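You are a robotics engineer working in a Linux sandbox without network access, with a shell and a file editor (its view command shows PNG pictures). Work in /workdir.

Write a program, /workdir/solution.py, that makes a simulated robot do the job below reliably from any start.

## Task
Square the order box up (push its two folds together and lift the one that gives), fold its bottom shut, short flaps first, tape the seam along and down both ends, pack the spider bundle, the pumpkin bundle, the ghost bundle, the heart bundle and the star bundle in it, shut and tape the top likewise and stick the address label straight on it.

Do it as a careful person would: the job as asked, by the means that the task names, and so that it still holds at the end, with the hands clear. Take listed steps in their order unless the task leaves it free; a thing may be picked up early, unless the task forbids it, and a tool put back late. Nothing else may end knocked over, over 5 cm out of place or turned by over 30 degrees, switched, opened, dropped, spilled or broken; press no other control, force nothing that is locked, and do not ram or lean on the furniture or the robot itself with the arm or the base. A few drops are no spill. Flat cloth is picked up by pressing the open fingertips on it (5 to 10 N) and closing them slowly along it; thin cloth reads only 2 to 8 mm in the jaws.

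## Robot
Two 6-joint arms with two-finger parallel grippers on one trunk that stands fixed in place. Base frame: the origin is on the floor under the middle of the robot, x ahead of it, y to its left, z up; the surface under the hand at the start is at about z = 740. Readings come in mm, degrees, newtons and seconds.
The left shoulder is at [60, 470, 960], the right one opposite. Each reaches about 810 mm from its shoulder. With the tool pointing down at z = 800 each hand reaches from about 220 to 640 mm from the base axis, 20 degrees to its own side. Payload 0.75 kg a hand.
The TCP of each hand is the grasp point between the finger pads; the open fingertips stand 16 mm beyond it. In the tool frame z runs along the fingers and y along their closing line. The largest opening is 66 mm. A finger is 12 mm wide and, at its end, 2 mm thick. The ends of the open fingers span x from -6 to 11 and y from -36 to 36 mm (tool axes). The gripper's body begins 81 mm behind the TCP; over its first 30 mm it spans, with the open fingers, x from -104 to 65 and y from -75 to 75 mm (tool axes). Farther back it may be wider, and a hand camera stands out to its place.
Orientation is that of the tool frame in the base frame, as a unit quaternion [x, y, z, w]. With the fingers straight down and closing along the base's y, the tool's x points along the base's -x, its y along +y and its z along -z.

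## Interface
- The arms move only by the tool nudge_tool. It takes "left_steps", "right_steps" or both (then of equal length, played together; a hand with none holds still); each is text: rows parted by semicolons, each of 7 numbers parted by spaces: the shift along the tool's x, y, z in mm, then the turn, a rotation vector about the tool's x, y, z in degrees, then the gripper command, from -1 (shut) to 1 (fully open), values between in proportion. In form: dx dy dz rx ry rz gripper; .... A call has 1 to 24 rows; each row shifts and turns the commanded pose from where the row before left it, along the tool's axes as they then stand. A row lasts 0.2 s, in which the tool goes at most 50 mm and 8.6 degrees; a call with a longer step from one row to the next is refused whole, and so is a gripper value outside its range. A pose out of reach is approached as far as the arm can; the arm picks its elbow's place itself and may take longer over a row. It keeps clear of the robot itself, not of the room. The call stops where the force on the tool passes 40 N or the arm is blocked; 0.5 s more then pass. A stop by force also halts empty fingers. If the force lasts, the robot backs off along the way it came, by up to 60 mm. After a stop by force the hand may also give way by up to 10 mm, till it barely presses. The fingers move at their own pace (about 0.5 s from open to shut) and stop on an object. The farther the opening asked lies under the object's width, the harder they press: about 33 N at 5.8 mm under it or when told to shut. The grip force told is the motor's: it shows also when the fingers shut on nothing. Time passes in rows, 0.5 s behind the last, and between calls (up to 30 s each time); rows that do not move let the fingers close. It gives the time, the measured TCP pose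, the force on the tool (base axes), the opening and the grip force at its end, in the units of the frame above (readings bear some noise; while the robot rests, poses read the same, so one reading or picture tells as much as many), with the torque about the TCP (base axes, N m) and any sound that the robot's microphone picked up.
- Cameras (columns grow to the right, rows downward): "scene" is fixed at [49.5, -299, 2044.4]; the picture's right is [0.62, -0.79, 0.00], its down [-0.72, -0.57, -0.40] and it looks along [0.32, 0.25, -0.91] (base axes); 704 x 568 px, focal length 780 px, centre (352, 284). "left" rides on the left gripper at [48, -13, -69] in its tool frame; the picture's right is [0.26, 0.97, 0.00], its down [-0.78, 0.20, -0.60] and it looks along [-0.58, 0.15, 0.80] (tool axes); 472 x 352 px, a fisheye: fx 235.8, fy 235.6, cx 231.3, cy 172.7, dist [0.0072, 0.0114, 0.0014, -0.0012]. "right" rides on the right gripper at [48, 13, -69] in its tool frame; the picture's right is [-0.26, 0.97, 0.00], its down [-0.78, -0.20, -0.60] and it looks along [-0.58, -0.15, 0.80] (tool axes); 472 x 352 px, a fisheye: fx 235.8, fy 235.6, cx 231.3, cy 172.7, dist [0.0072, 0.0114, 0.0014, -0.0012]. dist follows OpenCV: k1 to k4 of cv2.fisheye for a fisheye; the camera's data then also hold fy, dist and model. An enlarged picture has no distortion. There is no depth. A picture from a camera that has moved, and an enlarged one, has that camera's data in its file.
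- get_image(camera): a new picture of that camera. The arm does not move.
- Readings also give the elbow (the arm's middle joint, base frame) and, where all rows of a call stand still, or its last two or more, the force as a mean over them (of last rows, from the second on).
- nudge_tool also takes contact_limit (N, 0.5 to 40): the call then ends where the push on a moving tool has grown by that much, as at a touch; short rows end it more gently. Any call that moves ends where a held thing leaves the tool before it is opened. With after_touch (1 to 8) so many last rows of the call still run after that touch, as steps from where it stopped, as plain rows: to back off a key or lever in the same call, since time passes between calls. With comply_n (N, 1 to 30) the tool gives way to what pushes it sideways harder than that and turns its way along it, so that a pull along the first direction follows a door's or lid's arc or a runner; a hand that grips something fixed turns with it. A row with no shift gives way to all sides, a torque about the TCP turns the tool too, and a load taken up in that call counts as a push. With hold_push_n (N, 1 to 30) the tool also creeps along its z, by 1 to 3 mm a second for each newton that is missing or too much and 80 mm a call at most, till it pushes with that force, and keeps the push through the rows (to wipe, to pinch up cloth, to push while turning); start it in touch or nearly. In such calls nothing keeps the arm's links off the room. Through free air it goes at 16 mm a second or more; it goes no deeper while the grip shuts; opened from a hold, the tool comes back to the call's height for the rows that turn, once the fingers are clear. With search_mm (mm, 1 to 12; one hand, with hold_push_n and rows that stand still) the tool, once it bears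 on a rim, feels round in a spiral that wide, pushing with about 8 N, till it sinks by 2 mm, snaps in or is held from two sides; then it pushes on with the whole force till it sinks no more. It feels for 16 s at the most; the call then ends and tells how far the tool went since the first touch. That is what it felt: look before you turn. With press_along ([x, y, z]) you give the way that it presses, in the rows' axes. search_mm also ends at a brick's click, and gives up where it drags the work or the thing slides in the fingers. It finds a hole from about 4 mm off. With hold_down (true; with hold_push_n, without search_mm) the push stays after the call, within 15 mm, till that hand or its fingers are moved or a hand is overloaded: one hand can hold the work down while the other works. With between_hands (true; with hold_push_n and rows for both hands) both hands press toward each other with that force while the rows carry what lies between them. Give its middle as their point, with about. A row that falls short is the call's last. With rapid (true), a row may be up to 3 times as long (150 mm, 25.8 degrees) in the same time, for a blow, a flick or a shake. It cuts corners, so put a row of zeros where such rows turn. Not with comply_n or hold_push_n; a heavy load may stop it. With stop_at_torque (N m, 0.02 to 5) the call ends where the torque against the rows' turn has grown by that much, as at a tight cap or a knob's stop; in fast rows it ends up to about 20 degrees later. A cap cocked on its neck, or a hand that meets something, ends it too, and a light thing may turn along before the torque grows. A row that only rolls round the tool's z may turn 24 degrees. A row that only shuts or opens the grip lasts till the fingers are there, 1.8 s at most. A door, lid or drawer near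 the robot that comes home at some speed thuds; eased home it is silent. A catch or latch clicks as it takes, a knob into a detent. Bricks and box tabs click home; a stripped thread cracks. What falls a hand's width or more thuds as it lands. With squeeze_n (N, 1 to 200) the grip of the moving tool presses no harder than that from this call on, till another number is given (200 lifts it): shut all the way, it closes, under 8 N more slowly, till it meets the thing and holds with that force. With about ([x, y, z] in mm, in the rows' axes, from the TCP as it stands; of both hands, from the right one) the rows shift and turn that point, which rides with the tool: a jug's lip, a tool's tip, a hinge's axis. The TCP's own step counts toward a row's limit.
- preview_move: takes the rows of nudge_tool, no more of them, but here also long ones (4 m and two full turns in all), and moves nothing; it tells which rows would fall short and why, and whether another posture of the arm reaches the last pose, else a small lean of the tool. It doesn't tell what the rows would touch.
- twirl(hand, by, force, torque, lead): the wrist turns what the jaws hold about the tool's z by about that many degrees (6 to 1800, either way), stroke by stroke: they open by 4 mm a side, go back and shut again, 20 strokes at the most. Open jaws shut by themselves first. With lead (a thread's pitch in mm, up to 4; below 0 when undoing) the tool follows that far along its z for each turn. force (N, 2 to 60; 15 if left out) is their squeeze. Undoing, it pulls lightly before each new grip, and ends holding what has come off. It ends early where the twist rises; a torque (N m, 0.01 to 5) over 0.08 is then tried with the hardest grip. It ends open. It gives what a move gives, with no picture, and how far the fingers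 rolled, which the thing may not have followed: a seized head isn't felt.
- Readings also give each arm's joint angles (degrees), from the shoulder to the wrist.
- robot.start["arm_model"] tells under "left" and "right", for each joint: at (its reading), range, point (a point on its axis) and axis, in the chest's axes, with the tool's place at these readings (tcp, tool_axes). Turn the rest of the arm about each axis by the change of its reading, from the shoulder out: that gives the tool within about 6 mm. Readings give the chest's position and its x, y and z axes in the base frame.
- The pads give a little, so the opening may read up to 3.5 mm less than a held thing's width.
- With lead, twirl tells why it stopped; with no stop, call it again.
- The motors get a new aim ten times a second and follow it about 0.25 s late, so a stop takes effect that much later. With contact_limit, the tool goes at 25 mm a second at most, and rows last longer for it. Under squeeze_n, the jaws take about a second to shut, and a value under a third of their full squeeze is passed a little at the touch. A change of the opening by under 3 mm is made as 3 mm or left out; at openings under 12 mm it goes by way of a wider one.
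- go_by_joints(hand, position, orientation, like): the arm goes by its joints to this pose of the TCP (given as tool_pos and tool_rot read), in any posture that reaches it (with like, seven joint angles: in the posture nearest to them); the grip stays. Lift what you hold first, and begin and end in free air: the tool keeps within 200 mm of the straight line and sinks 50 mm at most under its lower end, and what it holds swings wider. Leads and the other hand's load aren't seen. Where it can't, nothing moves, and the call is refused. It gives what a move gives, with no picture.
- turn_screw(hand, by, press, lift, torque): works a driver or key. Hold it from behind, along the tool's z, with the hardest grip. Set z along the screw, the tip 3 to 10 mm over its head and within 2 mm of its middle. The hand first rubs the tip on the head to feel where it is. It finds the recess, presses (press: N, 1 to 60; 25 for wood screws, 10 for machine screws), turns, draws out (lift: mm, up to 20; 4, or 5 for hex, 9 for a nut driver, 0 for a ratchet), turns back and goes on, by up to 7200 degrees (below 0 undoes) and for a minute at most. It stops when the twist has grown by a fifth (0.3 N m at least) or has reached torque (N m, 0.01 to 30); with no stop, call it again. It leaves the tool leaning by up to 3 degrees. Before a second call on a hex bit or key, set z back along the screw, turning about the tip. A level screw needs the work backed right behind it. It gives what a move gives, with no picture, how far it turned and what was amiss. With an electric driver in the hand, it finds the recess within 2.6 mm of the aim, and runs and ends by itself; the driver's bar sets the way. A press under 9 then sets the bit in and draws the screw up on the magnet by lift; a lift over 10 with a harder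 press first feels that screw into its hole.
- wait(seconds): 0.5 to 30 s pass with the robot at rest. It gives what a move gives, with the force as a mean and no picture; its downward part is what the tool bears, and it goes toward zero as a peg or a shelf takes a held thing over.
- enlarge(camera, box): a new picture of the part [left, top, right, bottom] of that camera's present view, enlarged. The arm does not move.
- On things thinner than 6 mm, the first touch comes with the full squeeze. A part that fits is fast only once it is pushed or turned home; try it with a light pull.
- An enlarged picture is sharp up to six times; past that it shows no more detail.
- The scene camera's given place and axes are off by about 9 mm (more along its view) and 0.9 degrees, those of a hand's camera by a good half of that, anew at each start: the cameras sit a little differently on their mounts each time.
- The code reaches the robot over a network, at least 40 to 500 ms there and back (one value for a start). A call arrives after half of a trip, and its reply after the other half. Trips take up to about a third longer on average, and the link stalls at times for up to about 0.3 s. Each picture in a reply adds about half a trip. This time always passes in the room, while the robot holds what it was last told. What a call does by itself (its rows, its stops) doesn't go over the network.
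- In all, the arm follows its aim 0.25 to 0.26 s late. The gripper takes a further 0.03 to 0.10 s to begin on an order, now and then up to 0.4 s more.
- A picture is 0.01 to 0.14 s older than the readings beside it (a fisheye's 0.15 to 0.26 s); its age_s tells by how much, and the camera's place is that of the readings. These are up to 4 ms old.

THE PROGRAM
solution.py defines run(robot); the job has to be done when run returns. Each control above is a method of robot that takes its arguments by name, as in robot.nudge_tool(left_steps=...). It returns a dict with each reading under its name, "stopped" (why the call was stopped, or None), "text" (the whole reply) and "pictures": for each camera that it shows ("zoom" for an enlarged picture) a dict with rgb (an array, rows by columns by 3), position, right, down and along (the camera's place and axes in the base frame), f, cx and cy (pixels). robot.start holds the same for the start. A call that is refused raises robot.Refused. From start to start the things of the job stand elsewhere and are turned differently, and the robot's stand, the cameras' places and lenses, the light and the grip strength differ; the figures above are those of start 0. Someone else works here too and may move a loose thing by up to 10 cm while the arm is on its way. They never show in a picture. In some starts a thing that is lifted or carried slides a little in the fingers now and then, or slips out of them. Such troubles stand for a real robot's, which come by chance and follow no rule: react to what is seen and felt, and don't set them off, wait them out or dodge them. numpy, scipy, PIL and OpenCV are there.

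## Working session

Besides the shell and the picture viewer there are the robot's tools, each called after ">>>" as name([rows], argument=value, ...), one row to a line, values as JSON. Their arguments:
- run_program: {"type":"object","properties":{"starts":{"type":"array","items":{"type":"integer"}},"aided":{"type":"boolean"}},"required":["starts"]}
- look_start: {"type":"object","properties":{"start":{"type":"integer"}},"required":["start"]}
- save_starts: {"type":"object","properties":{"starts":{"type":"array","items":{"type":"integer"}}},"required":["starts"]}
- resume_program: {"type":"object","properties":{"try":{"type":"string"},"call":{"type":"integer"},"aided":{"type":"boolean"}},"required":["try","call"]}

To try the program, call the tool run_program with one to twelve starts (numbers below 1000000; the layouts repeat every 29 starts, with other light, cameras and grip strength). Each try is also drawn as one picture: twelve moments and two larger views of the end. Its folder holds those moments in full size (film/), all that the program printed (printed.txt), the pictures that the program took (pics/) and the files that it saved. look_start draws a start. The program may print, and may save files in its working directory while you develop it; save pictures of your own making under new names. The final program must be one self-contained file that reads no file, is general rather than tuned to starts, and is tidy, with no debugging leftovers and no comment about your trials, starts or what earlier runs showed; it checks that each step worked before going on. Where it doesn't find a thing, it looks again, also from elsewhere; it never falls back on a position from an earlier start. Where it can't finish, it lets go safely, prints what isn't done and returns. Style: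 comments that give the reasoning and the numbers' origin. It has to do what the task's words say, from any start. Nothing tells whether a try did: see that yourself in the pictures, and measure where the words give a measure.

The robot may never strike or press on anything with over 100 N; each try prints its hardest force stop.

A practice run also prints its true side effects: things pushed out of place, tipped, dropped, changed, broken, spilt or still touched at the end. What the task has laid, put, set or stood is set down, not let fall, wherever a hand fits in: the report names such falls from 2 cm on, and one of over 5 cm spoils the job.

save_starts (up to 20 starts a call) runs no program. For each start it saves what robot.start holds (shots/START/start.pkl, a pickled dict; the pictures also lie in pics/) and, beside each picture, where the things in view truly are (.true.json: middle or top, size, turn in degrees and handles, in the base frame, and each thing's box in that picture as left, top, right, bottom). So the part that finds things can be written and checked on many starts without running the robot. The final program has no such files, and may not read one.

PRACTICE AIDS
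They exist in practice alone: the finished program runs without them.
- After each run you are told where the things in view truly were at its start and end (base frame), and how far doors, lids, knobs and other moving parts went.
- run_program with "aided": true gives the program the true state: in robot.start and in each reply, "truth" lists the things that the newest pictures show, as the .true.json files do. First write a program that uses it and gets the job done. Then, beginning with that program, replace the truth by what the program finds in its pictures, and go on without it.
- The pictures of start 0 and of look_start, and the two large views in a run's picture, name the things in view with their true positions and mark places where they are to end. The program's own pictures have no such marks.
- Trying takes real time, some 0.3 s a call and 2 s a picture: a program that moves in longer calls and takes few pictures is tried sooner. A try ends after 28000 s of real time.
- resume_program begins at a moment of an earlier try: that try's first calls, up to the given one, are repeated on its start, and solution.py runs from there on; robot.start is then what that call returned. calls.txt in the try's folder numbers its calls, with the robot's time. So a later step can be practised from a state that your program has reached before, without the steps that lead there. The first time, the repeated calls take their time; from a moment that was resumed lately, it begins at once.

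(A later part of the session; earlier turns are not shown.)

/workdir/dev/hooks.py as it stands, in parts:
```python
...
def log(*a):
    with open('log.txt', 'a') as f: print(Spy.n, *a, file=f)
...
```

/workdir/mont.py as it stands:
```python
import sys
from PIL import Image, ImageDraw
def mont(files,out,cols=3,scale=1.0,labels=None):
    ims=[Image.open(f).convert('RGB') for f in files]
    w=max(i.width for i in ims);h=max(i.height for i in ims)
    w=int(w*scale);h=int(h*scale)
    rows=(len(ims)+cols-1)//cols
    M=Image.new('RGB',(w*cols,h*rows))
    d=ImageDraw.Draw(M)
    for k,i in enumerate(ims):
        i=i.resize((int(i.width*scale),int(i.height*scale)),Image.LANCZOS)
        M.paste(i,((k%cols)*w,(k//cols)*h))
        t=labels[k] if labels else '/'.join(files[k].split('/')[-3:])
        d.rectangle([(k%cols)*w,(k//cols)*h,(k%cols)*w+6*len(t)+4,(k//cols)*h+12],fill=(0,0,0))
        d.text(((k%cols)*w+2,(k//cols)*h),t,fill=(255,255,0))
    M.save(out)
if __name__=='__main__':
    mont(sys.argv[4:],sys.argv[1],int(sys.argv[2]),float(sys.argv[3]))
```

>>> run_program(starts=[9,26,7,11,20,3,8,22], aided=true)

```text
start 9: the program ran to its end; ended at 122 s after 59 calls; force stops 0; side effects: none; picture: runs/072_start9/film.png
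truly, at the start (base frame, mm): spider bundle middle [348.0, 57.0, 769.0], turned -179.0 degrees; order box inside top [535.0, -129.0, 818.0], turned -159.0 degrees; pumpkin bundle middle [394.0, 150.0, 769.0], turned -179.0 degrees; ghost bundle middle [300.0, 148.0, 769.0], turned -179.0 degrees; heart bundle middle [393.0, 245.0, 769.0], turned -179.0 degrees; star bundle middle [299.0, 243.0, 769.0], turned -179.0 degrees; address label middle [632.0, -390.0, 815.0], turned -90.0 degrees; order box back bottom flap middle [379.0, -141.0, 751.0], turned to 0.0 degrees (shut 90.0, open 0.0); order box back wall middle [409.0, -219.0, 751.0], turned to 178.0 degrees (shut 90.0, open 0.0); order box back top flap middle [439.0, -298.0, 751.0], turned to 0.0 degrees (shut 90.0, open 0.0); order box front bottom flap middle [520.0, -88.0, 742.0], turned to 0.0 degrees (shut 90.0, open 0.0); order box left bottom flap middle [554.0, -79.0, 748.0], turned to 0.0 degrees (shut 90.0, open 0.0); order box left wall middle [582.0, -154.0, 748.0], turned to 2.0 degrees (shut 90.0, open 0.0); order box front top flap middle [579.0, -245.0, 742.0], turned to 0.0 degrees (shut 90.0, open 0.0); order box left top flap middle [610.0, -229.0, 748.0], turned to 0.0 degrees (shut 90.0, open 0.0); order picking board middle [347.0, 152.0, 747.0], turned -179.0 degrees
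truly, at the end (base frame, mm): order box middle [549.0, -166.0, 742.0], turned -159.0 degrees; spider bundle middle [348.0, 57.0, 769.0], turned -179.0 degrees; order box inside top [535.0, -129.0, 818.0], turned -159.0 degrees; pumpkin bundle middle [394.0, 150.0, 769.0], turned -179.0 degrees; ghost bundle middle [300.0, 148.0, 769.0], turned -179.0 degrees; heart bundle middle [393.0, 245.0, 769.0], turned -179.0 degrees; star bundle middle [299.0, 243.0, 769.0], turned -179.0 degrees; address label middle [632.0, -390.0, 815.0], turned -90.0 degrees; order box back top flap middle [439.0, -298.0, 751.0], turned to 0.0 degrees (shut 90.0, open 0.0); order box back wall middle [409.0, -219.0, 751.0], turned to 178.0 degrees (shut 90.0, open 0.0); order box back bottom flap middle [379.0, -141.0, 751.0], turned to 0.0 degrees (shut 90.0, open 0.0)
truly, parts that move: order box back bottom flap turns from 90 (shut) to 0 (open) degrees: 0 at the start, 0 to 0 on the way, 0 at the end; order box back wall turns from 90 (shut) to 0 (open) degrees: 178 at the start, 178 to 178 on the way, 178 at the end; order box back top flap turns from 90 (shut) to 0 (open) degrees: 0 at the start, 0 to 0 on the way, 0 at the end; order box front bottom flap turns from 90 (shut) to 0 (open) degrees: 0 at the start, 0 to 0 on the way, 0 at the end; order box left bottom flap turns from 90 (shut) to 0 (open) degrees: 0 at the start, 0 to 0 on the way, 0 at the end; order box left wall turns from 90 (shut) to 0 (open) degrees: 2 at the start, 2 to 2 on the way, 2 at the end; order box front top flap turns from 90 (shut) to 0 (open) degrees: 0 at the start, 0 to 0 on the way, 0 at the end; order box left top flap turns from 90 (shut) to 0 (open) degrees: 0 at the start, 0 to 0 on the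 way, 0 at the end
31 the left hand cannot get to [ 589. -145.  859.]; trying again
37 the left hand cannot get to [ 589. -145.  859.]; trying again
43 the left hand cannot get to [ 589. -145.  859.]; trying again
49 the left hand cannot get to [ 589. -145.  859.]; trying again
55 the left hand cannot get to [ 589. -145.  859.]; trying again
59 FAILED square OutOfReach('the left hand cannot get to [ 589. -145.  859.]') [('open_folds', 1529), ('make_room', 1515), ('to', 1287), ('travel', 845)]
2@31

start 26: the program ran to its end; ended at 152 s after 75 calls; force stops 0; side effects: none; picture: runs/072_start26/film.png
truly, at the start (base frame, mm): order box middle [433.0, -142.0, 742.0], turned -97.0 degrees; spider bundle middle [386.0, 107.0, 769.0], turned 105.0 degrees; order box inside top [394.0, -137.0, 818.0], turned -97.0 degrees; pumpkin bundle middle [487.0, 85.0, 769.0], turned 105.0 degrees; ghost bundle middle [463.0, 176.0, 769.0], turned 105.0 degrees; heart bundle middle [579.0, 109.0, 769.0], turned 105.0 degrees; star bundle middle [555.0, 200.0, 769.0], turned 105.0 degrees; address label middle [629.0, -368.0, 815.0], turned -77.0 degrees; order box left bottom flap middle [358.0, -97.0, 748.0], turned to 0.0 degrees (shut 90.0, open 0.0); order box front bottom flap middle [350.0, -132.0, 742.0], turned to 0.0 degrees (shut 90.0, open 0.0); order picking board middle [478.0, 131.0, 747.0], turned 105.0 degrees; order box left wall middle [437.0, -107.0, 748.0], turned to 2.0 degrees (shut 90.0, open 0.0); order box back bottom flap middle [331.0, -280.0, 751.0], turned to 0.0 degrees (shut 90.0, open 0.0); order box back wall middle [414.0, -291.0, 751.0], turned to 178.0 degrees (shut 90.0, open 0.0); order box left top flap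 middle [517.0, -117.0, 748.0], turned to 0.0 degrees (shut 90.0, open 0.0); order box front top flap middle [516.0, -153.0, 742.0], turned to 0.0 degrees (shut 90.0, open 0.0)
truly, at the end (base frame, mm): order box middle [406.0, -193.0, 742.0], turned -99.0 degrees; spider bundle middle [386.0, 107.0, 769.0], turned 105.0 degrees; order box inside top [367.0, -187.0, 818.0], turned -99.0 degrees; pumpkin bundle middle [487.0, 85.0, 769.0], turned 105.0 degrees; ghost bundle middle [463.0, 176.0, 769.0], turned 105.0 degrees; heart bundle middle [579.0, 109.0, 769.0], turned 105.0 degrees; star bundle middle [555.0, 200.0, 769.0], turned 105.0 degrees; address label middle [629.0, -368.0, 815.0], turned -77.0 degrees; order box right wall middle [388.0, -313.0, 818.0], turned to 82.6 degrees (shut 90.0, open 0.0); order box back wall middle [403.0, -212.0, 894.0], turned to 97.4 degrees (shut 90.0, open 0.0); order box right top flap middle [467.0, -325.0, 818.0], turned to 0.1 degrees (shut 90.0, open 0.0); order box right bottom flap middle [309.0, -301.0, 818.0], turned to 0.1 degrees (shut 90.0, open 0.0); order box back top flap middle [486.0, -225.0, 894.0], turned to 0.0 degrees (shut 90.0, open 0.0); order box back bottom flap middle [321.0, -200.0, 894.0], turned to 0.0 degrees (shut 90.0, open 0.0); red tape gun middle [442.0, -535.0, 769.0], turned -8.0 degrees; order box front top flap middle [489.0, -206.0, 742.0], turned to 0.2 degrees (shut 90.0, open 0.0)
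truly, parts that move: order box left bottom flap turns from 90 (shut) to 0 (open) degrees: 0 at the start, 0 to 0 on the way, 0 at the end; order box front bottom flap turns from 90 (shut) to 0 (open) degrees: 0 at the start, 0 to 0.3 on the way, 0.3 at the end; order box left wall turns from 90 (shut) to 0 (open) degrees: 2 at the start, 2 to 99.3 on the way, 99.3 at the end; order box back bottom flap turns from 90 (shut) to 0 (open) degrees: 0 at the start, 0 to 0 on the way, 0 at the end; order box back wall turns from 90 (shut) to 0 (open) degrees: 178 at the start, 45 to 178 on the way, 97.4 at the end; order box left top flap turns from 90 (shut) to 0 (open) degrees: 0 at the start, 0 to 0 on the way, 0 at the end; order box front top flap turns from 90 (shut) to 0 (open) degrees: 0 at the start, 0 to 0.2 on the way, 0.2 at the end; order box back top flap turns from 90 (shut) to 0 (open) degrees: 0 at the start, 0 to 0 on the way, 0 at the end
3@75

start 7: the program ran to its end; ended at 167 s after 94 calls; force stops 0; side effects: none; picture: runs/072_start7/film.png
truly, at the start (base frame, mm): spider bundle middle [604.0, 50.0, 769.0], turned -98.0 degrees; order box inside top [433.0, -171.0, 818.0], turned -111.0 degrees; pumpkin bundle middle [519.0, 109.0, 769.0], turned -98.0 degrees; ghost bundle middle [506.0, 16.0, 769.0], turned -98.0 degrees; heart bundle middle [425.0, 122.0, 769.0], turned -98.0 degrees; star bundle middle [412.0, 29.0, 769.0], turned -98.0 degrees; address label middle [623.0, -391.0, 815.0], turned -89.0 degrees; order box front bottom flap middle [392.0, -154.0, 742.0], turned to 0.0 degrees (shut 90.0, open 0.0); order box left bottom flap middle [409.0, -123.0, 748.0], turned to 0.0 degrees (shut 90.0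, open 0.0); order box left wall middle [483.0, -152.0, 748.0], turned to 2.0 degrees (shut 90.0, open 0.0); order box back bottom flap middle [337.0, -294.0, 751.0], turned to 0.0 degrees (shut 90.0, open 0.0); order box back wall middle [415.0, -325.0, 751.0], turned to 178.0 degrees (shut 90.0, open 0.0); order box left top flap middle [557.0, -182.0, 748.0], turned to 0.0 degrees (shut 90.0, open 0.0); order box front top flap middle [548.0, -216.0, 742.0], turned to 0.0 degrees (shut 90.0, open 0.0); order picking board middle [510.0, 63.0, 747.0], turned -98.0 degrees; order box back top flap middle [493.0, -355.0, 751.0], turned to 0.0 degrees (shut 90.0, open 0.0)
truly, at the end (base frame, mm): order box middle [470.0, -185.0, 742.0], turned -111.0 degrees; spider bundle middle [604.0, 50.0, 769.0], turned -98.0 degrees; order box inside top [433.0, -171.0, 818.0], turned -111.0 degrees; pumpkin bundle middle [519.0, 109.0, 769.0], turned -98.0 degrees; ghost bundle middle [506.0, 16.0, 769.0], turned -98.0 degrees; heart bundle middle [425.0, 122.0, 769.0], turned -98.0 degrees; star bundle middle [412.0, 29.0, 769.0], turned -98.0 degrees; address label middle [623.0, -391.0, 815.0], turned -89.0 degrees; order box left wall middle [483.0, -152.0, 748.0], turned to 2.0 degrees (shut 90.0, open 0.0); order box back wall middle [415.0, -325.0, 751.0], turned to 178.0 degrees (shut 90.0, open 0.0); order box left bottom flap middle [409.0, -123.0, 748.0], turned to 0.0 degrees (shut 90.0, open 0.0); order box left top flap middle [557.0, -182.0, 748.0], turned to 0.0 degrees (shut 90.0, open 0.0); order box front bottom flap middle [392.0, -154.0, 742.0], turned to 0.0 degrees (shut 90.0, open 0.0); order box back top flap middle [493.0, -355.0, 751.0], turned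 to 0.0 degrees (shut 90.0, open 0.0); order box back bottom flap middle [337.0, -294.0, 751.0], turned to 0.0 degrees (shut 90.0, open 0.0); order box front top flap middle [548.0, -216.0, 742.0], turned to 0.0 degrees (shut 90.0, open 0.0)
truly, parts that move: order box front bottom flap turns from 90 (shut) to 0 (open) degrees: 0 at the start, 0 to 0 on the way, 0 at the end; order box left bottom flap turns from 90 (shut) to 0 (open) degrees: 0 at the start, 0 to 0 on the way, 0 at the end; order box left wall turns from 90 (shut) to 0 (open) degrees: 2 at the start, 2 to 2 on the way, 2 at the end; order box back bottom flap turns from 90 (shut) to 0 (open) degrees: 0 at the start, 0 to 0 on the way, 0 at the end; order box back wall turns from 90 (shut) to 0 (open) degrees: 178 at the start, 178 to 178 on the way, 178 at the end; order box left top flap turns from 90 (shut) to 0 (open) degrees: 0 at the start, 0 to 0 on the way, 0 at the end; order box front top flap turns from 90 (shut) to 0 (open) degrees: 0 at the start, 0 to 0 on the way, 0 at the end; order box back top flap turns from 90 (shut) to 0 (open) degrees: 0 at the start, 0 to 0 on the way, 0 at the end
39 the left hand cannot get to [ 482. -143.  788.]; trying again
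50 the left hand cannot get to [ 482. -144.  788.]; trying again
61 the left hand cannot get to [ 482. -144.  788.]; trying again
72 the left hand cannot get to [ 482. -144.  788.]; trying again
83 the left hand cannot get to [ 482. -144.  788.]; trying again
94 FAILED square OutOfReach('the left hand cannot get to [ 482. -144.  788.]') [('open_folds', 1529), ('make_room', 1520), ('go', 754), ('row_to', 708)]
2@33

start 11: the program ran to its end; ended at 144 s after 77 calls; force stops 0; side effects: none; picture: runs/072_start11/film.png
truly, at the start (base frame, mm): order box middle [417.0, 3.0, 742.0], turned -90.0 degrees; spider bundle middle [490.0, 295.0, 769.0], turned -90.0 degrees; order box inside top [377.0, 3.0, 818.0], turned -90.0 degrees; pumpkin bundle middle [398.0, 342.0, 769.0], turned -90.0 degrees; ghost bundle middle [398.0, 248.0, 769.0], turned -90.0 degrees; heart bundle middle [303.0, 342.0, 769.0], turned -90.0 degrees; star bundle middle [303.0, 248.0, 769.0], turned -90.0 degrees; address label middle [571.0, -184.0, 815.0], turned -96.0 degrees; order box front bottom flap middle [333.0, 4.0, 742.0], turned to 0.0 degrees (shut 90.0, open 0.0); order box left bottom flap middle [337.0, 39.0, 748.0], turned to 0.0 degrees (shut 90.0, open 0.0); order box left wall middle [417.0, 38.0, 748.0], turned to 2.0 degrees (shut 90.0, open 0.0); order box back bottom flap middle [332.0, -146.0, 751.0], turned to 0.0 degrees (shut 90.0, open 0.0); order picking board middle [395.0, 295.0, 747.0], turned -90.0 degrees; dust cap middle [485.0, 460.0, 760.0], turned -90.0 degrees; order box back wall middle [416.0, -147.0, 751.0], turned to 178.0 degrees (shut 90.0, open 0.0); focus lens middle [550.0, 460.0, 763.0], turned -90.0 degrees
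truly, at the end (base frame, mm): order box middle [366.0, 87.0, 742.0], turned -90.0 degrees; spider bundle middle [490.0, 295.0, 769.0], turned -90.0 degrees; order box inside top [327.0, 87.0, 818.0], turned -90.0 degrees; pumpkin bundle middle [398.0, 342.0, 769.0], turned -90.0 degrees; ghost bundle middle [401.0, 234.0, 769.0], turned -90.0 degrees; heart bundle middle [303.0, 342.0, 769.0], turned -90.0 degrees; star bundle middle [303.0, 248.0, 769.0], turned -90.0 degrees; address label middle [571.0, -184.0, 815.0], turned -96.0 degrees; order box right wall middle [367.0, -72.0, 800.0], turned to 50.4 degrees (shut 90.0, open 0.0); order box back wall middle [367.0, -8.0, 861.0], turned to 129.6 degrees (shut 90.0, open 0.0); order box right bottom flap middle [287.0, -72.0, 800.0], turned to 0.1 degrees (shut 90.0, open 0.0); order box back top flap middle [451.0, -8.0, 861.0], turned to 0.0 degrees (shut 90.0, open 0.0); order box back bottom flap middle [283.0, -9.0, 861.0], turned to 0.0 degrees (shut 90.0, open 0.0); red tape gun middle [430.0, -334.0, 769.0], turned 0.0 degrees; label feeder middle [604.0, -187.0, 777.0], turned -96.0 degrees; spacer ring middle [485.0, 530.0, 764.0], turned -90.0 degrees
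truly, parts that move: order box front bottom flap turns from 90 (shut) to 0 (open) degrees: 0 at the start, 0 to 0.5 on the way, 0.5 at the end; order box left bottom flap turns from 90 (shut) to 0 (open) degrees: 0 at the start, 0 to 0 on the way, 0 at the end; order box left wall turns from 90 (shut) to 0 (open) degrees: 2 at the start, 2 to 97.1 on the way, 97.1 at the end; order box back bottom flap turns from 90 (shut) to 0 (open) degrees: 0 at the start, 0 to 0 on the way, 0 at the end; order box back wall turns from 90 (shut) to 0 (open) degrees: 178 at the start, 78.5 to 178 on the way, 129.6 at the end; order box left top flap turns from 90 (shut) to 0 (open) degrees: 0 at the start, 0 to 0 on the way, 0 at the end; order box front top flap turns from 90 (shut) to 0 (open) degrees: 0 at the start, 0 to 0.1 on the way, 0.1 at the end; order box back top flap turns from 90 (shut) to 0 (open) degrees: 0 at the start, 0 to 0 on the way, 0 at the end
77 FAILED square Trouble('the box does not look as it should') [('run', 2122), ('square_up', 1589), ('see', 1324)]
2@31

start 20: the program ran to its end; ended at 157 s after 74 calls; force stops 0; side effects: none; picture: runs/072_start20/film.png
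truly, at the start (base frame, mm): order box middle [411.0, -187.0, 742.0], turned -113.0 degrees; spider bundle middle [531.0, 97.0, 769.0], turned -91.0 degrees; order box inside top [375.0, -172.0, 818.0], turned -113.0 degrees; pumpkin bundle middle [439.0, 145.0, 769.0], turned -91.0 degrees; ghost bundle middle [438.0, 51.0, 769.0], turned -91.0 degrees; heart bundle middle [344.0, 146.0, 769.0], turned -91.0 degrees; star bundle middle [343.0, 52.0, 769.0], turned -91.0 degrees; address label middle [579.0, -416.0, 815.0], turned -68.0 degrees; order picking board middle [436.0, 98.0, 747.0], turned -91.0 degrees; dust cap middle [485.0, 260.0, 760.0], turned -90.0 degrees; focus lens middle [550.0, 260.0, 763.0], turned -90.0 degrees; spacer ring middle [485.0, 330.0, 764.0], turned -90.0 degrees; lens parts board middle [550.0, 295.0, 751.0], turned -90.0 degrees; order box left wall middle [425.0, -155.0, 748.0], turned to 2.0 degrees (shut 90.0, open 0.0); order box front bottom flap middle [334.0, -154.0, 742.0], turned to 0.0 degrees (shut 90.0, open 0.0); order box left bottom flap middle [351.0, -123.0, 748.0], turned to 0.0 degrees (shut 90.0, open 0.0)
truly, at the end (base frame, mm): order box middle [414.0, -202.0, 742.0], turned -99.0 degrees; spider bundle middle [531.0, 97.0, 769.0], turned -91.0 degrees; order box inside top [374.0, -196.0, 818.0], turned -99.0 degrees; pumpkin bundle middle [439.0, 145.0, 769.0], turned -91.0 degrees; ghost bundle middle [436.0, 40.0, 769.0], turned -91.0 degrees; heart bundle middle [344.0, 146.0, 769.0], turned -91.0 degrees; star bundle middle [343.0, 52.0, 769.0], turned -91.0 degrees; address label middle [579.0, -416.0, 815.0], turned -68.0 degrees; order box right wall middle [394.0, -324.0, 818.0], turned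 to 81.4 degrees (shut 90.0, open 0.0); order box back wall middle [410.0, -224.0, 894.0], turned to 98.6 degrees (shut 90.0, open 0.0); order box right top flap middle [473.0, -337.0, 817.0], turned to 0.1 degrees (shut 90.0, open 0.0); order box right bottom flap middle [315.0, -311.0, 817.0], turned to 0.1 degrees (shut 90.0, open 0.0); order box back top flap middle [493.0, -238.0, 894.0], turned to 0.0 degrees (shut 90.0, open 0.0); order box back bottom flap middle [327.0, -211.0, 894.0], turned to 0.0 degrees (shut 90.0, open 0.0); red tape gun middle [430.0, -578.0, 769.0], turned 1.0 degrees; label feeder middle [610.0, -404.0, 777.0], turned -68.0 degrees
truly, parts that move: order box left wall turns from 90 (shut) to 0 (open) degrees: 2 at the start, 2 to 99.3 on the way, 99.3 at the end; order box front bottom flap turns from 90 (shut) to 0 (open) degrees: 0 at the start, 0 to 0.2 on the way, 0.2 at the end; order box left bottom flap turns from 90 (shut) to 0 (open) degrees: 0 at the start, 0 to 0 on the way, 0 at the end; order box back wall turns from 90 (shut) to 0 (open) degrees: 178 at the start, 45 to 178 on the way, 98.6 at the end; order box back bottom flap turns from 90 (shut) to 0 (open) degrees: 0 at the start, 0 to 0 on the way, 0 at the end; order box left top flap turns from 90 (shut) to 0 (open) degrees: 0 at the start, 0 to 0 on the way, 0 at the end; order box front top flap turns from 90 (shut) to 0 (open) degrees: 0 at the start, 0 to 0.2 on the way, 0.2 at the end; order box back top flap turns from 90 (shut) to 0 (open) degrees: 0 at the start, 0 to 0 on the way, 0 at the end
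3@74

start 3: the program ran to its end; ended at 156 s after 77 calls; force stops 0; side effects: none; picture: runs/072_start3/film.png
truly, at the start (base frame, mm): order box middle [448.0, -119.0, 742.0], turned -107.0 degrees; spider bundle middle [549.0, 180.0, 769.0], turned -95.0 degrees; order box inside top [410.0, -107.0, 818.0], turned -107.0 degrees; pumpkin bundle middle [462.0, 234.0, 769.0], turned -95.0 degrees; ghost bundle middle [454.0, 140.0, 769.0], turned -95.0 degrees; heart bundle middle [367.0, 241.0, 769.0], turned -95.0 degrees; star bundle middle [359.0, 148.0, 769.0], turned -95.0 degrees; address label middle [624.0, -300.0, 815.0], turned -93.0 degrees; order box left bottom flap middle [382.0, -62.0, 748.0], turned to 0.0 degrees (shut 90.0, open 0.0); order box front bottom flap middle [368.0, -94.0, 742.0], turned to 0.0 degrees (shut 90.0, open 0.0); order box left wall middle [458.0, -85.0, 748.0], turned to 2.0 degrees (shut 90.0, open 0.0); order box back bottom flap middle [323.0, -237.0, 751.0], turned to 0.0 degrees (shut 90.0, open 0.0); order box back wall middle [403.0, -262.0, 751.0], turned to 178.0 degrees (shut 90.0, open 0.0); order picking board middle [455.0, 187.0, 747.0], turned -95.0 degrees; order box left top flap middle [535.0, -109.0, 748.0], turned to 0.0 degrees (shut 90.0, open 0.0); order box front top flap middle [528.0, -144.0, 742.0], turned to 0.0 degrees (shut 90.0, open 0.0)
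truly, at the end (base frame, mm): order box middle [445.0, -124.0, 742.0], turned -101.0 degrees; spider bundle middle [549.0, 180.0, 769.0], turned -95.0 degrees; order box inside top [406.0, -117.0, 818.0], turned -101.0 degrees; pumpkin bundle middle [462.0, 234.0, 769.0], turned -95.0 degrees; ghost bundle middle [454.0, 143.0, 769.0], turned -92.0 degrees; heart bundle middle [367.0, 241.0, 769.0], turned -95.0 degrees; star bundle middle [359.0, 148.0, 769.0], turned -95.0 degrees; address label middle [624.0, -300.0, 815.0], turned -93.0 degrees; order box right wall middle [422.0, -244.0, 818.0], turned to 82.5 degrees (shut 90.0, open 0.0); order box back wall middle [441.0, -143.0, 894.0], turned to 97.5 degrees (shut 90.0, open 0.0); order box right bottom flap middle [343.0, -228.0, 818.0], turned to 0.1 degrees (shut 90.0, open 0.0); order box right top flap middle [500.0, -259.0, 818.0], turned to -0.0 degrees (shut 90.0, open 0.0); order box back bottom flap middle [359.0, -127.0, 894.0], turned to 0.0 degrees (shut 90.0, open 0.0); order box back top flap middle [524.0, -159.0, 894.0], turned to 0.0 degrees (shut 90.0, open 0.0); red tape gun middle [453.0, -475.0, 769.0], turned 5.0 degrees; order box front bottom flap middle [363.0, -108.0, 742.0], turned to 0.3 degrees (shut 90.0, open 0.0)
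truly, parts that move: order box left bottom flap turns from 90 (shut) to 0 (open) degrees: 0 at the start, 0 to 0 on the way, 0 at the end; order box front bottom flap turns from 90 (shut) to 0 (open) degrees: 0 at the start, 0 to 0.3 on the way, 0.3 at the end; order box left wall turns from 90 (shut) to 0 (open) degrees: 2 at the start, 2 to 98.5 on the way, 98.5 at the end; order box back bottom flap turns from 90 (shut) to 0 (open) degrees: 0 at the start, 0 to 0 on the way, 0 at the end; order box back wall turns from 90 (shut) to 0 (open) degrees: 178 at the start, 45 to 178 on the way, 97.5 at the end; order box left top flap turns from 90 (shut) to 0 (open) degrees: 0 at the start, 0 to 0 on the way, 0 at the end; order box front top flap turns from 90 (shut) to 0 (open) degrees: 0 at the start, 0 to 0.1 on the way, 0.1 at the end; order box back top flap turns from 90 (shut) to 0 (open) degrees: 0 at the start, 0 to 0 on the way, 0 at the end
3@77

start 8: the program ran to its end; ended at 138 s after 63 calls; force stops 0; side effects: none; picture: runs/072_start8/film.png
truly, at the start (base frame, mm): spider bundle middle [534.0, 92.0, 769.0], turned -91.0 degrees; order box inside top [415.0, -198.0, 818.0], turned -120.0 degrees; pumpkin bundle middle [442.0, 140.0, 769.0], turned -91.0 degrees; ghost bundle middle [441.0, 46.0, 769.0], turned -91.0 degrees; heart bundle middle [347.0, 141.0, 769.0], turned -91.0 degrees; star bundle middle [346.0, 47.0, 769.0], turned -91.0 degrees; address label middle [639.0, -380.0, 815.0], turned -88.0 degrees; order box left bottom flap middle [398.0, -147.0, 748.0], turned to 0.0 degrees (shut 90.0, open 0.0); order box front bottom flap middle [377.0, -175.0, 742.0], turned to 0.0 degrees (shut 90.0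, open 0.0); order box back bottom flap middle [301.0, -304.0, 751.0], turned to 0.0 degrees (shut 90.0, open 0.0); order box left wall middle [467.0, -188.0, 748.0], turned to 2.0 degrees (shut 90.0, open 0.0); order picking board middle [439.0, 93.0, 747.0], turned -91.0 degrees; order box right bottom flap middle [286.0, -337.0, 744.0], turned to -0.0 degrees (shut 90.0, open 0.0); order box back wall middle [373.0, -347.0, 751.0], turned to 178.0 degrees (shut 90.0, open 0.0); order box left top flap middle [536.0, -228.0, 748.0], turned to 0.0 degrees (shut 90.0, open 0.0); order box front top flap middle [521.0, -260.0, 742.0], turned to 0.0 degrees (shut 90.0, open 0.0)
truly, at the end (base frame, mm): order box middle [449.0, -218.0, 742.0], turned -120.0 degrees; spider bundle middle [534.0, 92.0, 769.0], turned -91.0 degrees; order box inside top [415.0, -198.0, 818.0], turned -120.0 degrees; pumpkin bundle middle [442.0, 140.0, 769.0], turned -91.0 degrees; ghost bundle middle [441.0, 46.0, 769.0], turned -91.0 degrees; heart bundle middle [347.0, 141.0, 769.0], turned -91.0 degrees; star bundle middle [346.0, 47.0, 769.0], turned -91.0 degrees; address label middle [639.0, -380.0, 815.0], turned -88.0 degrees; order box back bottom flap middle [301.0, -304.0, 751.0], turned to 0.0 degrees (shut 90.0, open 0.0); order box back wall middle [373.0, -347.0, 751.0], turned to 178.0 degrees (shut 90.0, open 0.0); order box front bottom flap middle [377.0, -175.0, 742.0], turned to 0.0 degrees (shut 90.0, open 0.0); order box left bottom flap middle [398.0, -147.0, 748.0], turned to 0.0 degrees (shut 90.0, open 0.0); order box left wall middle [467.0, -188.0, 748.0], turned to 2.0 degrees (shut 90.0, open 0.0)
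truly, parts that move: order box left bottom flap turns from 90 (shut) to 0 (open) degrees: 0 at the start, 0 to 0 on the way, 0 at the end; order box front bottom flap turns from 90 (shut) to 0 (open) degrees: 0 at the start, 0 to 0 on the way, 0 at the end; order box back bottom flap turns from 90 (shut) to 0 (open) degrees: 0 at the start, 0 to 0 on the way, 0 at the end; order box left wall turns from 90 (shut) to 0 (open) degrees: 2 at the start, 2 to 2 on the way, 2 at the end; order box right bottom flap turns from 90 (shut) to 0 (open) degrees: -0 at the start, -0 to -0 on the way, -0 at the end; order box back wall turns from 90 (shut) to 0 (open) degrees: 178 at the start, 178 to 178 on the way, 178 at the end; order box left top flap turns from 90 (shut) to 0 (open) degrees: 0 at the start, 0 to 0 on the way, 0 at the end; order box front top flap turns from 90 (shut) to 0 (open) degrees: 0 at the start, 0 to 0 on the way, 0 at the end
33 the left hand cannot get to [ 467. -178.  859.]; trying again
39 the left hand cannot get to [ 467. -178.  859.]; trying again
45 the left hand cannot get to [ 467. -178.  859.]; trying again
51 the left hand cannot get to [ 467. -178.  859.]; trying again
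57 the left hand cannot get to [ 467. -178.  859.]; trying again
63 FAILED square OutOfReach('the left hand cannot get to [ 467. -178.  859.]') [('open_folds', 1529), ('make_room', 1515), ('to', 1287), ('travel', 845)]
2@33

start 22: the program ran to its end; ended at 158 s after 89 calls; force stops 1, the hardest at 43 N; side effects: none; picture: runs/072_start22/film.png
truly, at the start (base frame, mm): order box middle [511.0, 10.0, 742.0], turned -118.0 degrees; spider bundle middle [318.0, 255.0, 769.0], turned 95.0 degrees; order box inside top [476.0, 29.0, 818.0], turned -118.0 degrees; pumpkin bundle middle [414.0, 217.0, 769.0], turned 95.0 degrees; ghost bundle middle [406.0, 310.0, 769.0], turned 95.0 degrees; heart bundle middle [509.0, 225.0, 769.0], turned 95.0 degrees; star bundle middle [500.0, 319.0, 769.0], turned 95.0 degrees; address label middle [614.0, -194.0, 815.0], turned -109.0 degrees; order box back bottom flap middle [367.0, -83.0, 751.0], turned to 0.0 degrees (shut 90.0, open 0.0); order box front bottom flap middle [437.0, 49.0, 742.0], turned to 0.0 degrees (shut 90.0, open 0.0); dust cap middle [535.0, 460.0, 760.0], turned -90.0 degrees; order box back wall middle [441.0, -122.0, 751.0], turned to 178.0 degrees (shut 90.0, open 0.0); order box left bottom flap middle [456.0, 78.0, 748.0], turned to 0.0 degrees (shut 90.0, open 0.0); order picking board middle [413.0, 264.0, 747.0], turned 95.0 degrees; spacer ring middle [535.0, 530.0, 764.0], turned -90.0 degrees; order box left wall middle [527.0, 41.0, 748.0], turned to 2.0 degrees (shut 90.0, open 0.0)
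truly, at the end (base frame, mm): order box middle [449.0, -34.0, 742.0], turned -119.0 degrees; spider bundle middle [318.0, 255.0, 769.0], turned 95.0 degrees; order box inside top [415.0, -15.0, 818.0], turned -119.0 degrees; pumpkin bundle middle [414.0, 217.0, 769.0], turned 95.0 degrees; ghost bundle middle [406.0, 310.0, 769.0], turned 95.0 degrees; heart bundle middle [509.0, 225.0, 769.0], turned 95.0 degrees; star bundle middle [500.0, 319.0, 769.0], turned 95.0 degrees; address label middle [614.0, -194.0, 815.0], turned -109.0 degrees; order box right wall middle [389.0, -144.0, 817.0], turned to 79.3 degrees (shut 90.0, open 0.0); order box right top flap middle [458.0, -182.0, 817.0], turned to -0.0 degrees (shut 90.0, open 0.0); order box back wall middle [436.0, -58.0, 893.0], turned to 100.7 degrees (shut 90.0, open 0.0); order box right bottom flap middle [319.0, -105.0, 817.0], turned to 0.1 degrees (shut 90.0, open 0.0); order box back top flap middle [509.0, -99.0, 893.0], turned to 0.0 degrees (shut 90.0, open 0.0); order box back bottom flap middle [363.0, -17.0, 893.0], turned to 0.0 degrees (shut 90.0, open 0.0); red tape gun middle [433.0, -371.0, 769.0], turned 5.0 degrees; order box front top flap middle [523.0, -74.0, 742.0], turned to 0.1 degrees (shut 90.0, open 0.0)
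truly, parts that move: order box back bottom flap turns from 90 (shut) to 0 (open) degrees: 0 at the start, 0 to 0 on the way, 0 at the end; order box front bottom flap turns from 90 (shut) to 0 (open) degrees: 0 at the start, 0 to 0.2 on the way, 0.2 at the end; order box back wall turns from 90 (shut) to 0 (open) degrees: 178 at the start, 45 to 178 on the way, 100.7 at the end; order box left bottom flap turns from 90 (shut) to 0 (open) degrees: 0 at the start, 0 to 0 on the way, 0 at the end; order box left wall turns from 90 (shut) to 0 (open) degrees: 2 at the start, 2 to 96.3 on the way, 96.3 at the end; order box back top flap turns from 90 (shut) to 0 (open) degrees: 0 at the start, 0 to 0 on the way, 0 at the end; order box front top flap turns from 90 (shut) to 0 (open) degrees: 0 at the start, 0 to 0.1 on the way, 0.1 at the end; order box left top flap turns from 90 (shut) to 0 (open) degrees: 0 at the start, 0 to 0 on the way, 0 at the end
50 stopped in row 1 (right hand): the force on the tool passed its limit at 43 N (the readings are from after the stop); the commanded pose is now the measured one; trying again
3@89
```

```bash
cd /workdir; grep -H wall\  runs/07[1-9]*/log.txt | grep -v fit
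```

```text
runs/071_start12/log.txt:280 wall 19:50:36
runs/071_start12/log.txt:318 wall 19:52:59 cpu 3
runs/072_start11/log.txt:0 wall 19:55:13
runs/072_start11/log.txt:77 wall 20:01:04 cpu 9
runs/072_start20/log.txt:0 wall 19:55:12
runs/072_start20/log.txt:74 wall 20:01:13 cpu 8
runs/072_start22/log.txt:0 wall 19:55:52
runs/072_start22/log.txt:89 wall 20:01:36 cpu 9
runs/072_start26/log.txt:0 wall 19:55:48
runs/072_start26/log.txt:75 wall 20:01:16 cpu 8
runs/072_start3/log.txt:0 wall 19:55:50
runs/072_start3/log.txt:77 wall 20:01:25 cpu 8
runs/072_start7/log.txt:0 wall 19:55:52
runs/072_start7/log.txt:94 wall 20:01:06 cpu 11
runs/072_start8/log.txt:0 wall 19:55:13
runs/072_start8/log.txt:63 wall 19:59:20 cpu 8
runs/072_start9/log.txt:0 wall 19:55:12
runs/072_start9/log.txt:59 wall 19:58:52 cpu 12
```

```bash
cd /workdir && cat > lg <<'EOF'
#!/bin/sh
# lg RUN[_startN] [tail lines] [grep -v pattern] [width]: compact log
case $1 in *_*) f=/workdir/runs/${1%%_*}_start${1##*_}/log.txt;; *) f=$(ls -d /workdir/runs/$1_* | head -1)/log.txt;; esac
sed -e 's/_run_code\///; s/| wall \[[^]]*\] //; s/ \(bt\|ft\|lt\|rt\|bb\|fb\|lb\|rb\)=-\?[01]\b//g; s/\[ */[/g; s/  */ /g; s/np.float64//g; s/array//g; s/ q \[[^]]*\]//g; s/\(\.[0-9]\)[0-9]\{3,\}/\1/g' $f | grep -v "${3:-^$}" | tail -n ${2:-60} | cut -c1-${4:-210}
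EOF
for s in 26 11 20 3 22; do echo "--- $s"; ./lg 072_$s 200 | grep -E "edge| room |leans|span|again|FAIL|STOP|fit l\+r\+s|BAD" | cut -c1-170; done
```

```text
--- 26
30 edge 253.5 board [484. 132. -75.] gun [357. -536. -12.] label [634. -368. 15.] scores [84.5 62. 74. 81.4]
31 place choose_stand [360. -110. -35.] room 16 ease 18
31 room [438. -141.2 -97.2] -3.0 (([406.5, -186. , -96. ]), (5.6))
31 leans {'left': 40, 'right': 0}
37 fit l+r+s ok 254 0.96 s2 [437.7 -140.7 -97.3] shear 2 [-0. 0. -1. 0.] | true front [433. -142. 742.] yaw -97.0 tilt 0 b=178 l=2
43 fit l+r+s ok 262 0.97 s2 [408.8 -183.7 -96.7] shear 2 [0. 0. -1. 0.] | true front [405. -185. 742.] yaw -97.0 tilt 0 b=178 l=2
43 room [408.8 -183.7 -96.7] 5.3 None
48 fit l+r+s ok 259 0.96 s2 [408.8 -184. -96.8] shear 2 [1. 1. -1. 0.] | true front [405. -185. 742.] yaw -97.0 tilt 0 b=178 l=2 r=2
61 span [372.9 371.9 372. 369.7] 9.1
--- 11
30 edge 217.5 board [397. 297. -90.] gun [345. -350. 0.] label [574. -180. -6.] scores [79.5 72.1 76.9 88.1]
31 place choose_stand [350. -110. -35.] room 31 ease 17
31 room [418.6 7.1 -90.3] -13.0 (([358.2, 7.1, -90. ]), (6.0))
31 leans {'left': 0, 'right': 0}
37 fit l+r+s ok 225 0.97 s1 [417.6 7. -90.3] shear 2 [-0. 0. 0. -0.] | true front [417. 3. 742.] yaw -90.0 tilt 0 b=178 l=2
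43 fit l+r+s ok 260 0.98 s1 [362.7 9.4 -89. ] shear 2 [-0. 0. 0. -0.] | true front [362. 6. 742.] yaw -89.0 tilt 0 b=178 l=2
43 room [362.7 9.4 -89. ] 4.0 None
48 fit l+r+s ok 277 0.96 s2 [362.2 9.6 -88.9] shear 2 [1. 0. 1. -0.] | true front [362. 6. 742.] yaw -89.0 tilt 0 b=178 l=2 r=2
64 span [371.9 371.2 371. 369.9] 9.8
77 fit s+r BAD 235 0.44 s7 [365.8 3.2 -88.5] shear 90 [-0. 1. 2. 1.] | true front [366. 87. 742.] yaw -90.0 tilt 0 b=130 r=50
77 FAILED square Trouble('the box does not look as it should') [('run', 2122), ('square_up', 1589), ('see', 1324)]
--- 20
29 edge 205.5 board [427. 99. -90.] gun [336. -581. -3.] label [576. -408. 21.] scores [83.4 52.3 73.7 89.1]
30 place choose_stand [340. -160. -56.] room 17 ease 11
30 room [405.2 -180.1 -112.6] -50 (([399.1, -189.7, -96. ]), (7.2))
30 leans {'left': 45, 'right': 0}
36 fit l+r+s ok 224 0.96 s2 [406. -181.2 -112.7] shear 2 [-0. -0. 1. 0.] | true b=178 l=2
42 fit l+r+s ok 245 0.98 s1 [405.6 -189.3 -97.2] shear 2 [-1. -0. 2. -0.] | true front [410. -195. 742.] yaw -97.0 tilt 0 b=178 l=2
42 room [405.6 -189.3 -97.2] 5.5 None
47 fit l+r+s ok 284 0.98 s2 [405.6 -189.9 -97.1] shear 2 [-1. 0. 2. -0.] | true front [410. -195. 742.] yaw -97.0 tilt 0 b=178 l=2 r=2
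60 span [371.6 370.6 370.6 368.4] 10.6
--- 3
32 edge 244.5 board [457. 186. -96.] gun [363. -491. 0.] label [622. -302. -3.] scores [87.4 72. 68.1 87.2]
33 place choose_stand [350. -110. -35.] room 18 ease 19
33 room [446.3 -118.5 -107.8] 1.9 (([439.1, -116.6, -102. ]), (7.6))
33 leans {'left': 30, 'right': 0}
39 fit l+r+s ok 235 0.97 s0 [446.9 -118.7 -107.9] shear 2 [0. 0. 0. -0.] | true front [448. -119. 742.] yaw -107.0 tilt 0 b=178 l=2
45 fit l+r+s ok 255 0.98 s1 [439.5 -116.4 -101.8] shear 2 [0. 0. 0. -0.] | true front [441. -116. 742.] yaw -101.0 tilt 0 b=178 l=2
45 room [439.5 -116.4 -101.8] 7.4 None
50 fit l+r+s ok 278 0.95 s2 [439.2 -116.1 -101.8] shear 2 [1. 1. 0. -0.] | true front [441. -116. 742.] yaw -101.0 tilt 0 b=178 l=2 r=2
63 span [374.3 373.6 373.6 371.7] 10.3
--- 22
29 edge 244.5 board [409. 261. -84.] gun [336. -395. 3.] label [614. -194. -18.] scores [86.4 64.8 58.4 90.3]
30 place choose_stand [350. -110. -35.] room 18 ease 17
30 room [508.2 9.5 -117.2] -55.3 (([421.4, -52.2, -120. ]), (5.5))
30 leans {'left': 15, 'right': 0}
36 fit l+r+s ok 195 0.98 s0 [508.8 9.6 -117.4] shear 2 [-0. -0. 0. 0.] | true front [511. 10. 742.] yaw -118.0 tilt 0 b=178 l=2
42 fit l+r+s ok 188 0.96 s1 [427.6 -51.1 -120.6] shear 2 [0. -0. -0. 0.] | true front [429. -50. 742.] yaw -121.0 tilt 0 b=178 l=2
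42 room [427.6 -51.1 -120.6] 4.0 None
47 fit l+r+s ok 303 0.94 s1 [427.4 -51. -120.4] shear 2 [0. -0. 1. 0.] | true front [429. -50. 742.] yaw -121.0 tilt 0 b=178 l=2 r=2
50 STOP stopped in row 1 (right hand): the force on the tool passed its limit at 43 N (the readings are from after the stop); the commanded pose is now the me
50 stopped in row 1 (right hand): the force on the tool passed its limit at 43 N (the readings are from after the stop); the commanded pose is now the measured one; tryin
51 again/back_off l [489 59 739] err [-1. 0.7 -0.3] F [9 -7 0] w 0
52 again/back_off l [495 67 769] err [-0.5 0.4 7.3] F [9 -6 -2] w 0
53 again/back_off l [497 66 900] err [1.6 -0.3 11.5] F [10 -6 0] w 0
54 again/back_off r [288 -292 741] err [0.6 -1.5 -0.5] F [0 -1 -3] w 0
55 again/back_off r [285 -298 767] err [1.7 -0.6 3. ] F [3 0 -3] w 0
56 again/back_off r [284 -297 894] err [0.8 0. 4.7] F [0 1 -4] w 0
56 room [427.4 -51. -120.4] 4.3 None
61 fit l+r+s ok 291 0.97 s0 [427.3 -50.8 -120.4] shear 2 [1. -0. 1. 0.] | true front [429. -50. 742.] yaw -121.0 tilt 0 b=178 l=2 r=2
74 span [370.7 369.5 369.7 368.3] 12.1
```

```bash
cd /workdir && ./lg 071 70 'to/travel' 190; ls runs/071_start12/pics
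```

```text
280 resumed /workdir/runs/060_start12/state_280_469.4.pkl
280 wall 19:50:36
280 ===== 37 slide
280 place choose_labelling [349. -81.2 -38.9] room 11 ease 14
280 ===== 38 label
282 label [611.6 -297.2 -6. ] 0.66
282 label [611.6 -297.2 -6. ] ([610.0, -295.0, 815.0], None, -96.0, 0)
286 take_label r [547 -289 815] err [-0.3 1.4 -0.3] F [-3 -1 3] w 30
288 take_label r [576 -294 815] err [0. -0.6 -0. ] F [-4 -2 3] w 30
289 take_label/grip r [579 -293 821] err [3.1 -0. 6. ] F [-11 -4 12] w 0
291 peek front [300. -143. 861.] yaw -39.0 tilt 90 bb=90 b=88 fb=90 lb=90 l=92 r=92
291 label ([612.0, -295.0, 822.0], None, -96.0, 0)
292 take_label r [580 -294 837] err [0.4 0.1 -3.1] F [0 1 -4] w 0
293 label ([612.0, -295.0, 830.0], None, -96.0, 16)
294 take_label r [586 -295 866] err [-0.7 -0.7 -4.1] F [0 0 -4] w 0
295 label ([613.0, -296.0, 846.0], None, -96.0, 35)
296 take_label r [587 -297 921] err [0.1 -2.1 -3.7] F [0 -1 -3] w 0
297 label ([613.0, -297.0, 901.0], None, -97.0, 35)
299 ===== 39 lay
304 label ([356.0, -41.0, 994.0], None, 51.0, 36)
305 lay_label r [382 -62 967] err [-0.8 -0.6 -1.2] F [1 1 1] w 0
306 label ([358.0, -43.0, 946.0], None, 51.0, 35)
307 lay_label r [392 -67 947] err [0.7 0.5 -1.7] F [1 1 2] w 0
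308 label ([366.0, -46.0, 930.0], None, 51.0, 27)
309 lay_label r [397 -73 927] err [-0.5 -0.4 -1.3] F [-6 -3 0] w 0
310 label ([368.0, -50.0, 921.0], None, 51.0, 13)
311 lay_label r [399 -73 917] err [-1. 2.2 5.5] F [-7 -2 7] w 0
312 label ([370.0, -50.0, 916.0], None, 51.0, 1)
313 lay_label l [359 -44 928] err [-1.3 -1.2 2.5] F [-2 5 0] w 0
314 lay_label l [361 -42 909] err [0.6 1.1 -1.8] F [1 -5 11] w 0
315 lay_label r [399 -73 917] err [-0.8 2.4 -0.5] F [2 3 1] w 12
316 lay_label r [434 -103 927] err [-0.6 -0. -2. ] F [-9 -4 0] w 12
318 label ([372.0, -51.0, 910.0], None, 51.0, 0)
318 FAILED lay OutOfReach('the right hand cannot get to [458. -121. 981.]') [('run', 2122), ('lay_label', 2031), ('go', 754), ('row_to', 708)]
318 wall 19:52:59 cpu 3
330_right.json
330_right.png
335_right.json
335_right.png
338_right.json
338_right.png
339_scene.json
339_scene.png
341_zoom.json
341_zoom.png
343_zoom.json
343_zoom.png
345_zoom.json
345_zoom.png
346_right.json
346_right.png
351_zoom.json
351_zoom.png
352_left.json
352_left.png
354_left.json
354_left.png
356_left.json
356_left.png
359_left.json
359_left.png
361_left.json
361_left.png
366_zoom.json
366_zoom.png
367_right.json
367_right.png
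```

```bash
cd /workdir && P=runs/071_start12/pics; python3 mont.py v/a.png 4 0.85 $P/330_right.png $P/335_right.png $P/338_right.png $P/346_right.png $P/352_left.png $P/354_left.png $P/356_left.png $P/359_left.png $P/361_left.png $P/367_right.png; python3 mont.py v/b.png 3 0.7 $P/341_zoom.png $P/343_zoom.png $P/345_zoom.png $P/351_zoom.png $P/366_zoom.png
```

```text
(no output)
```

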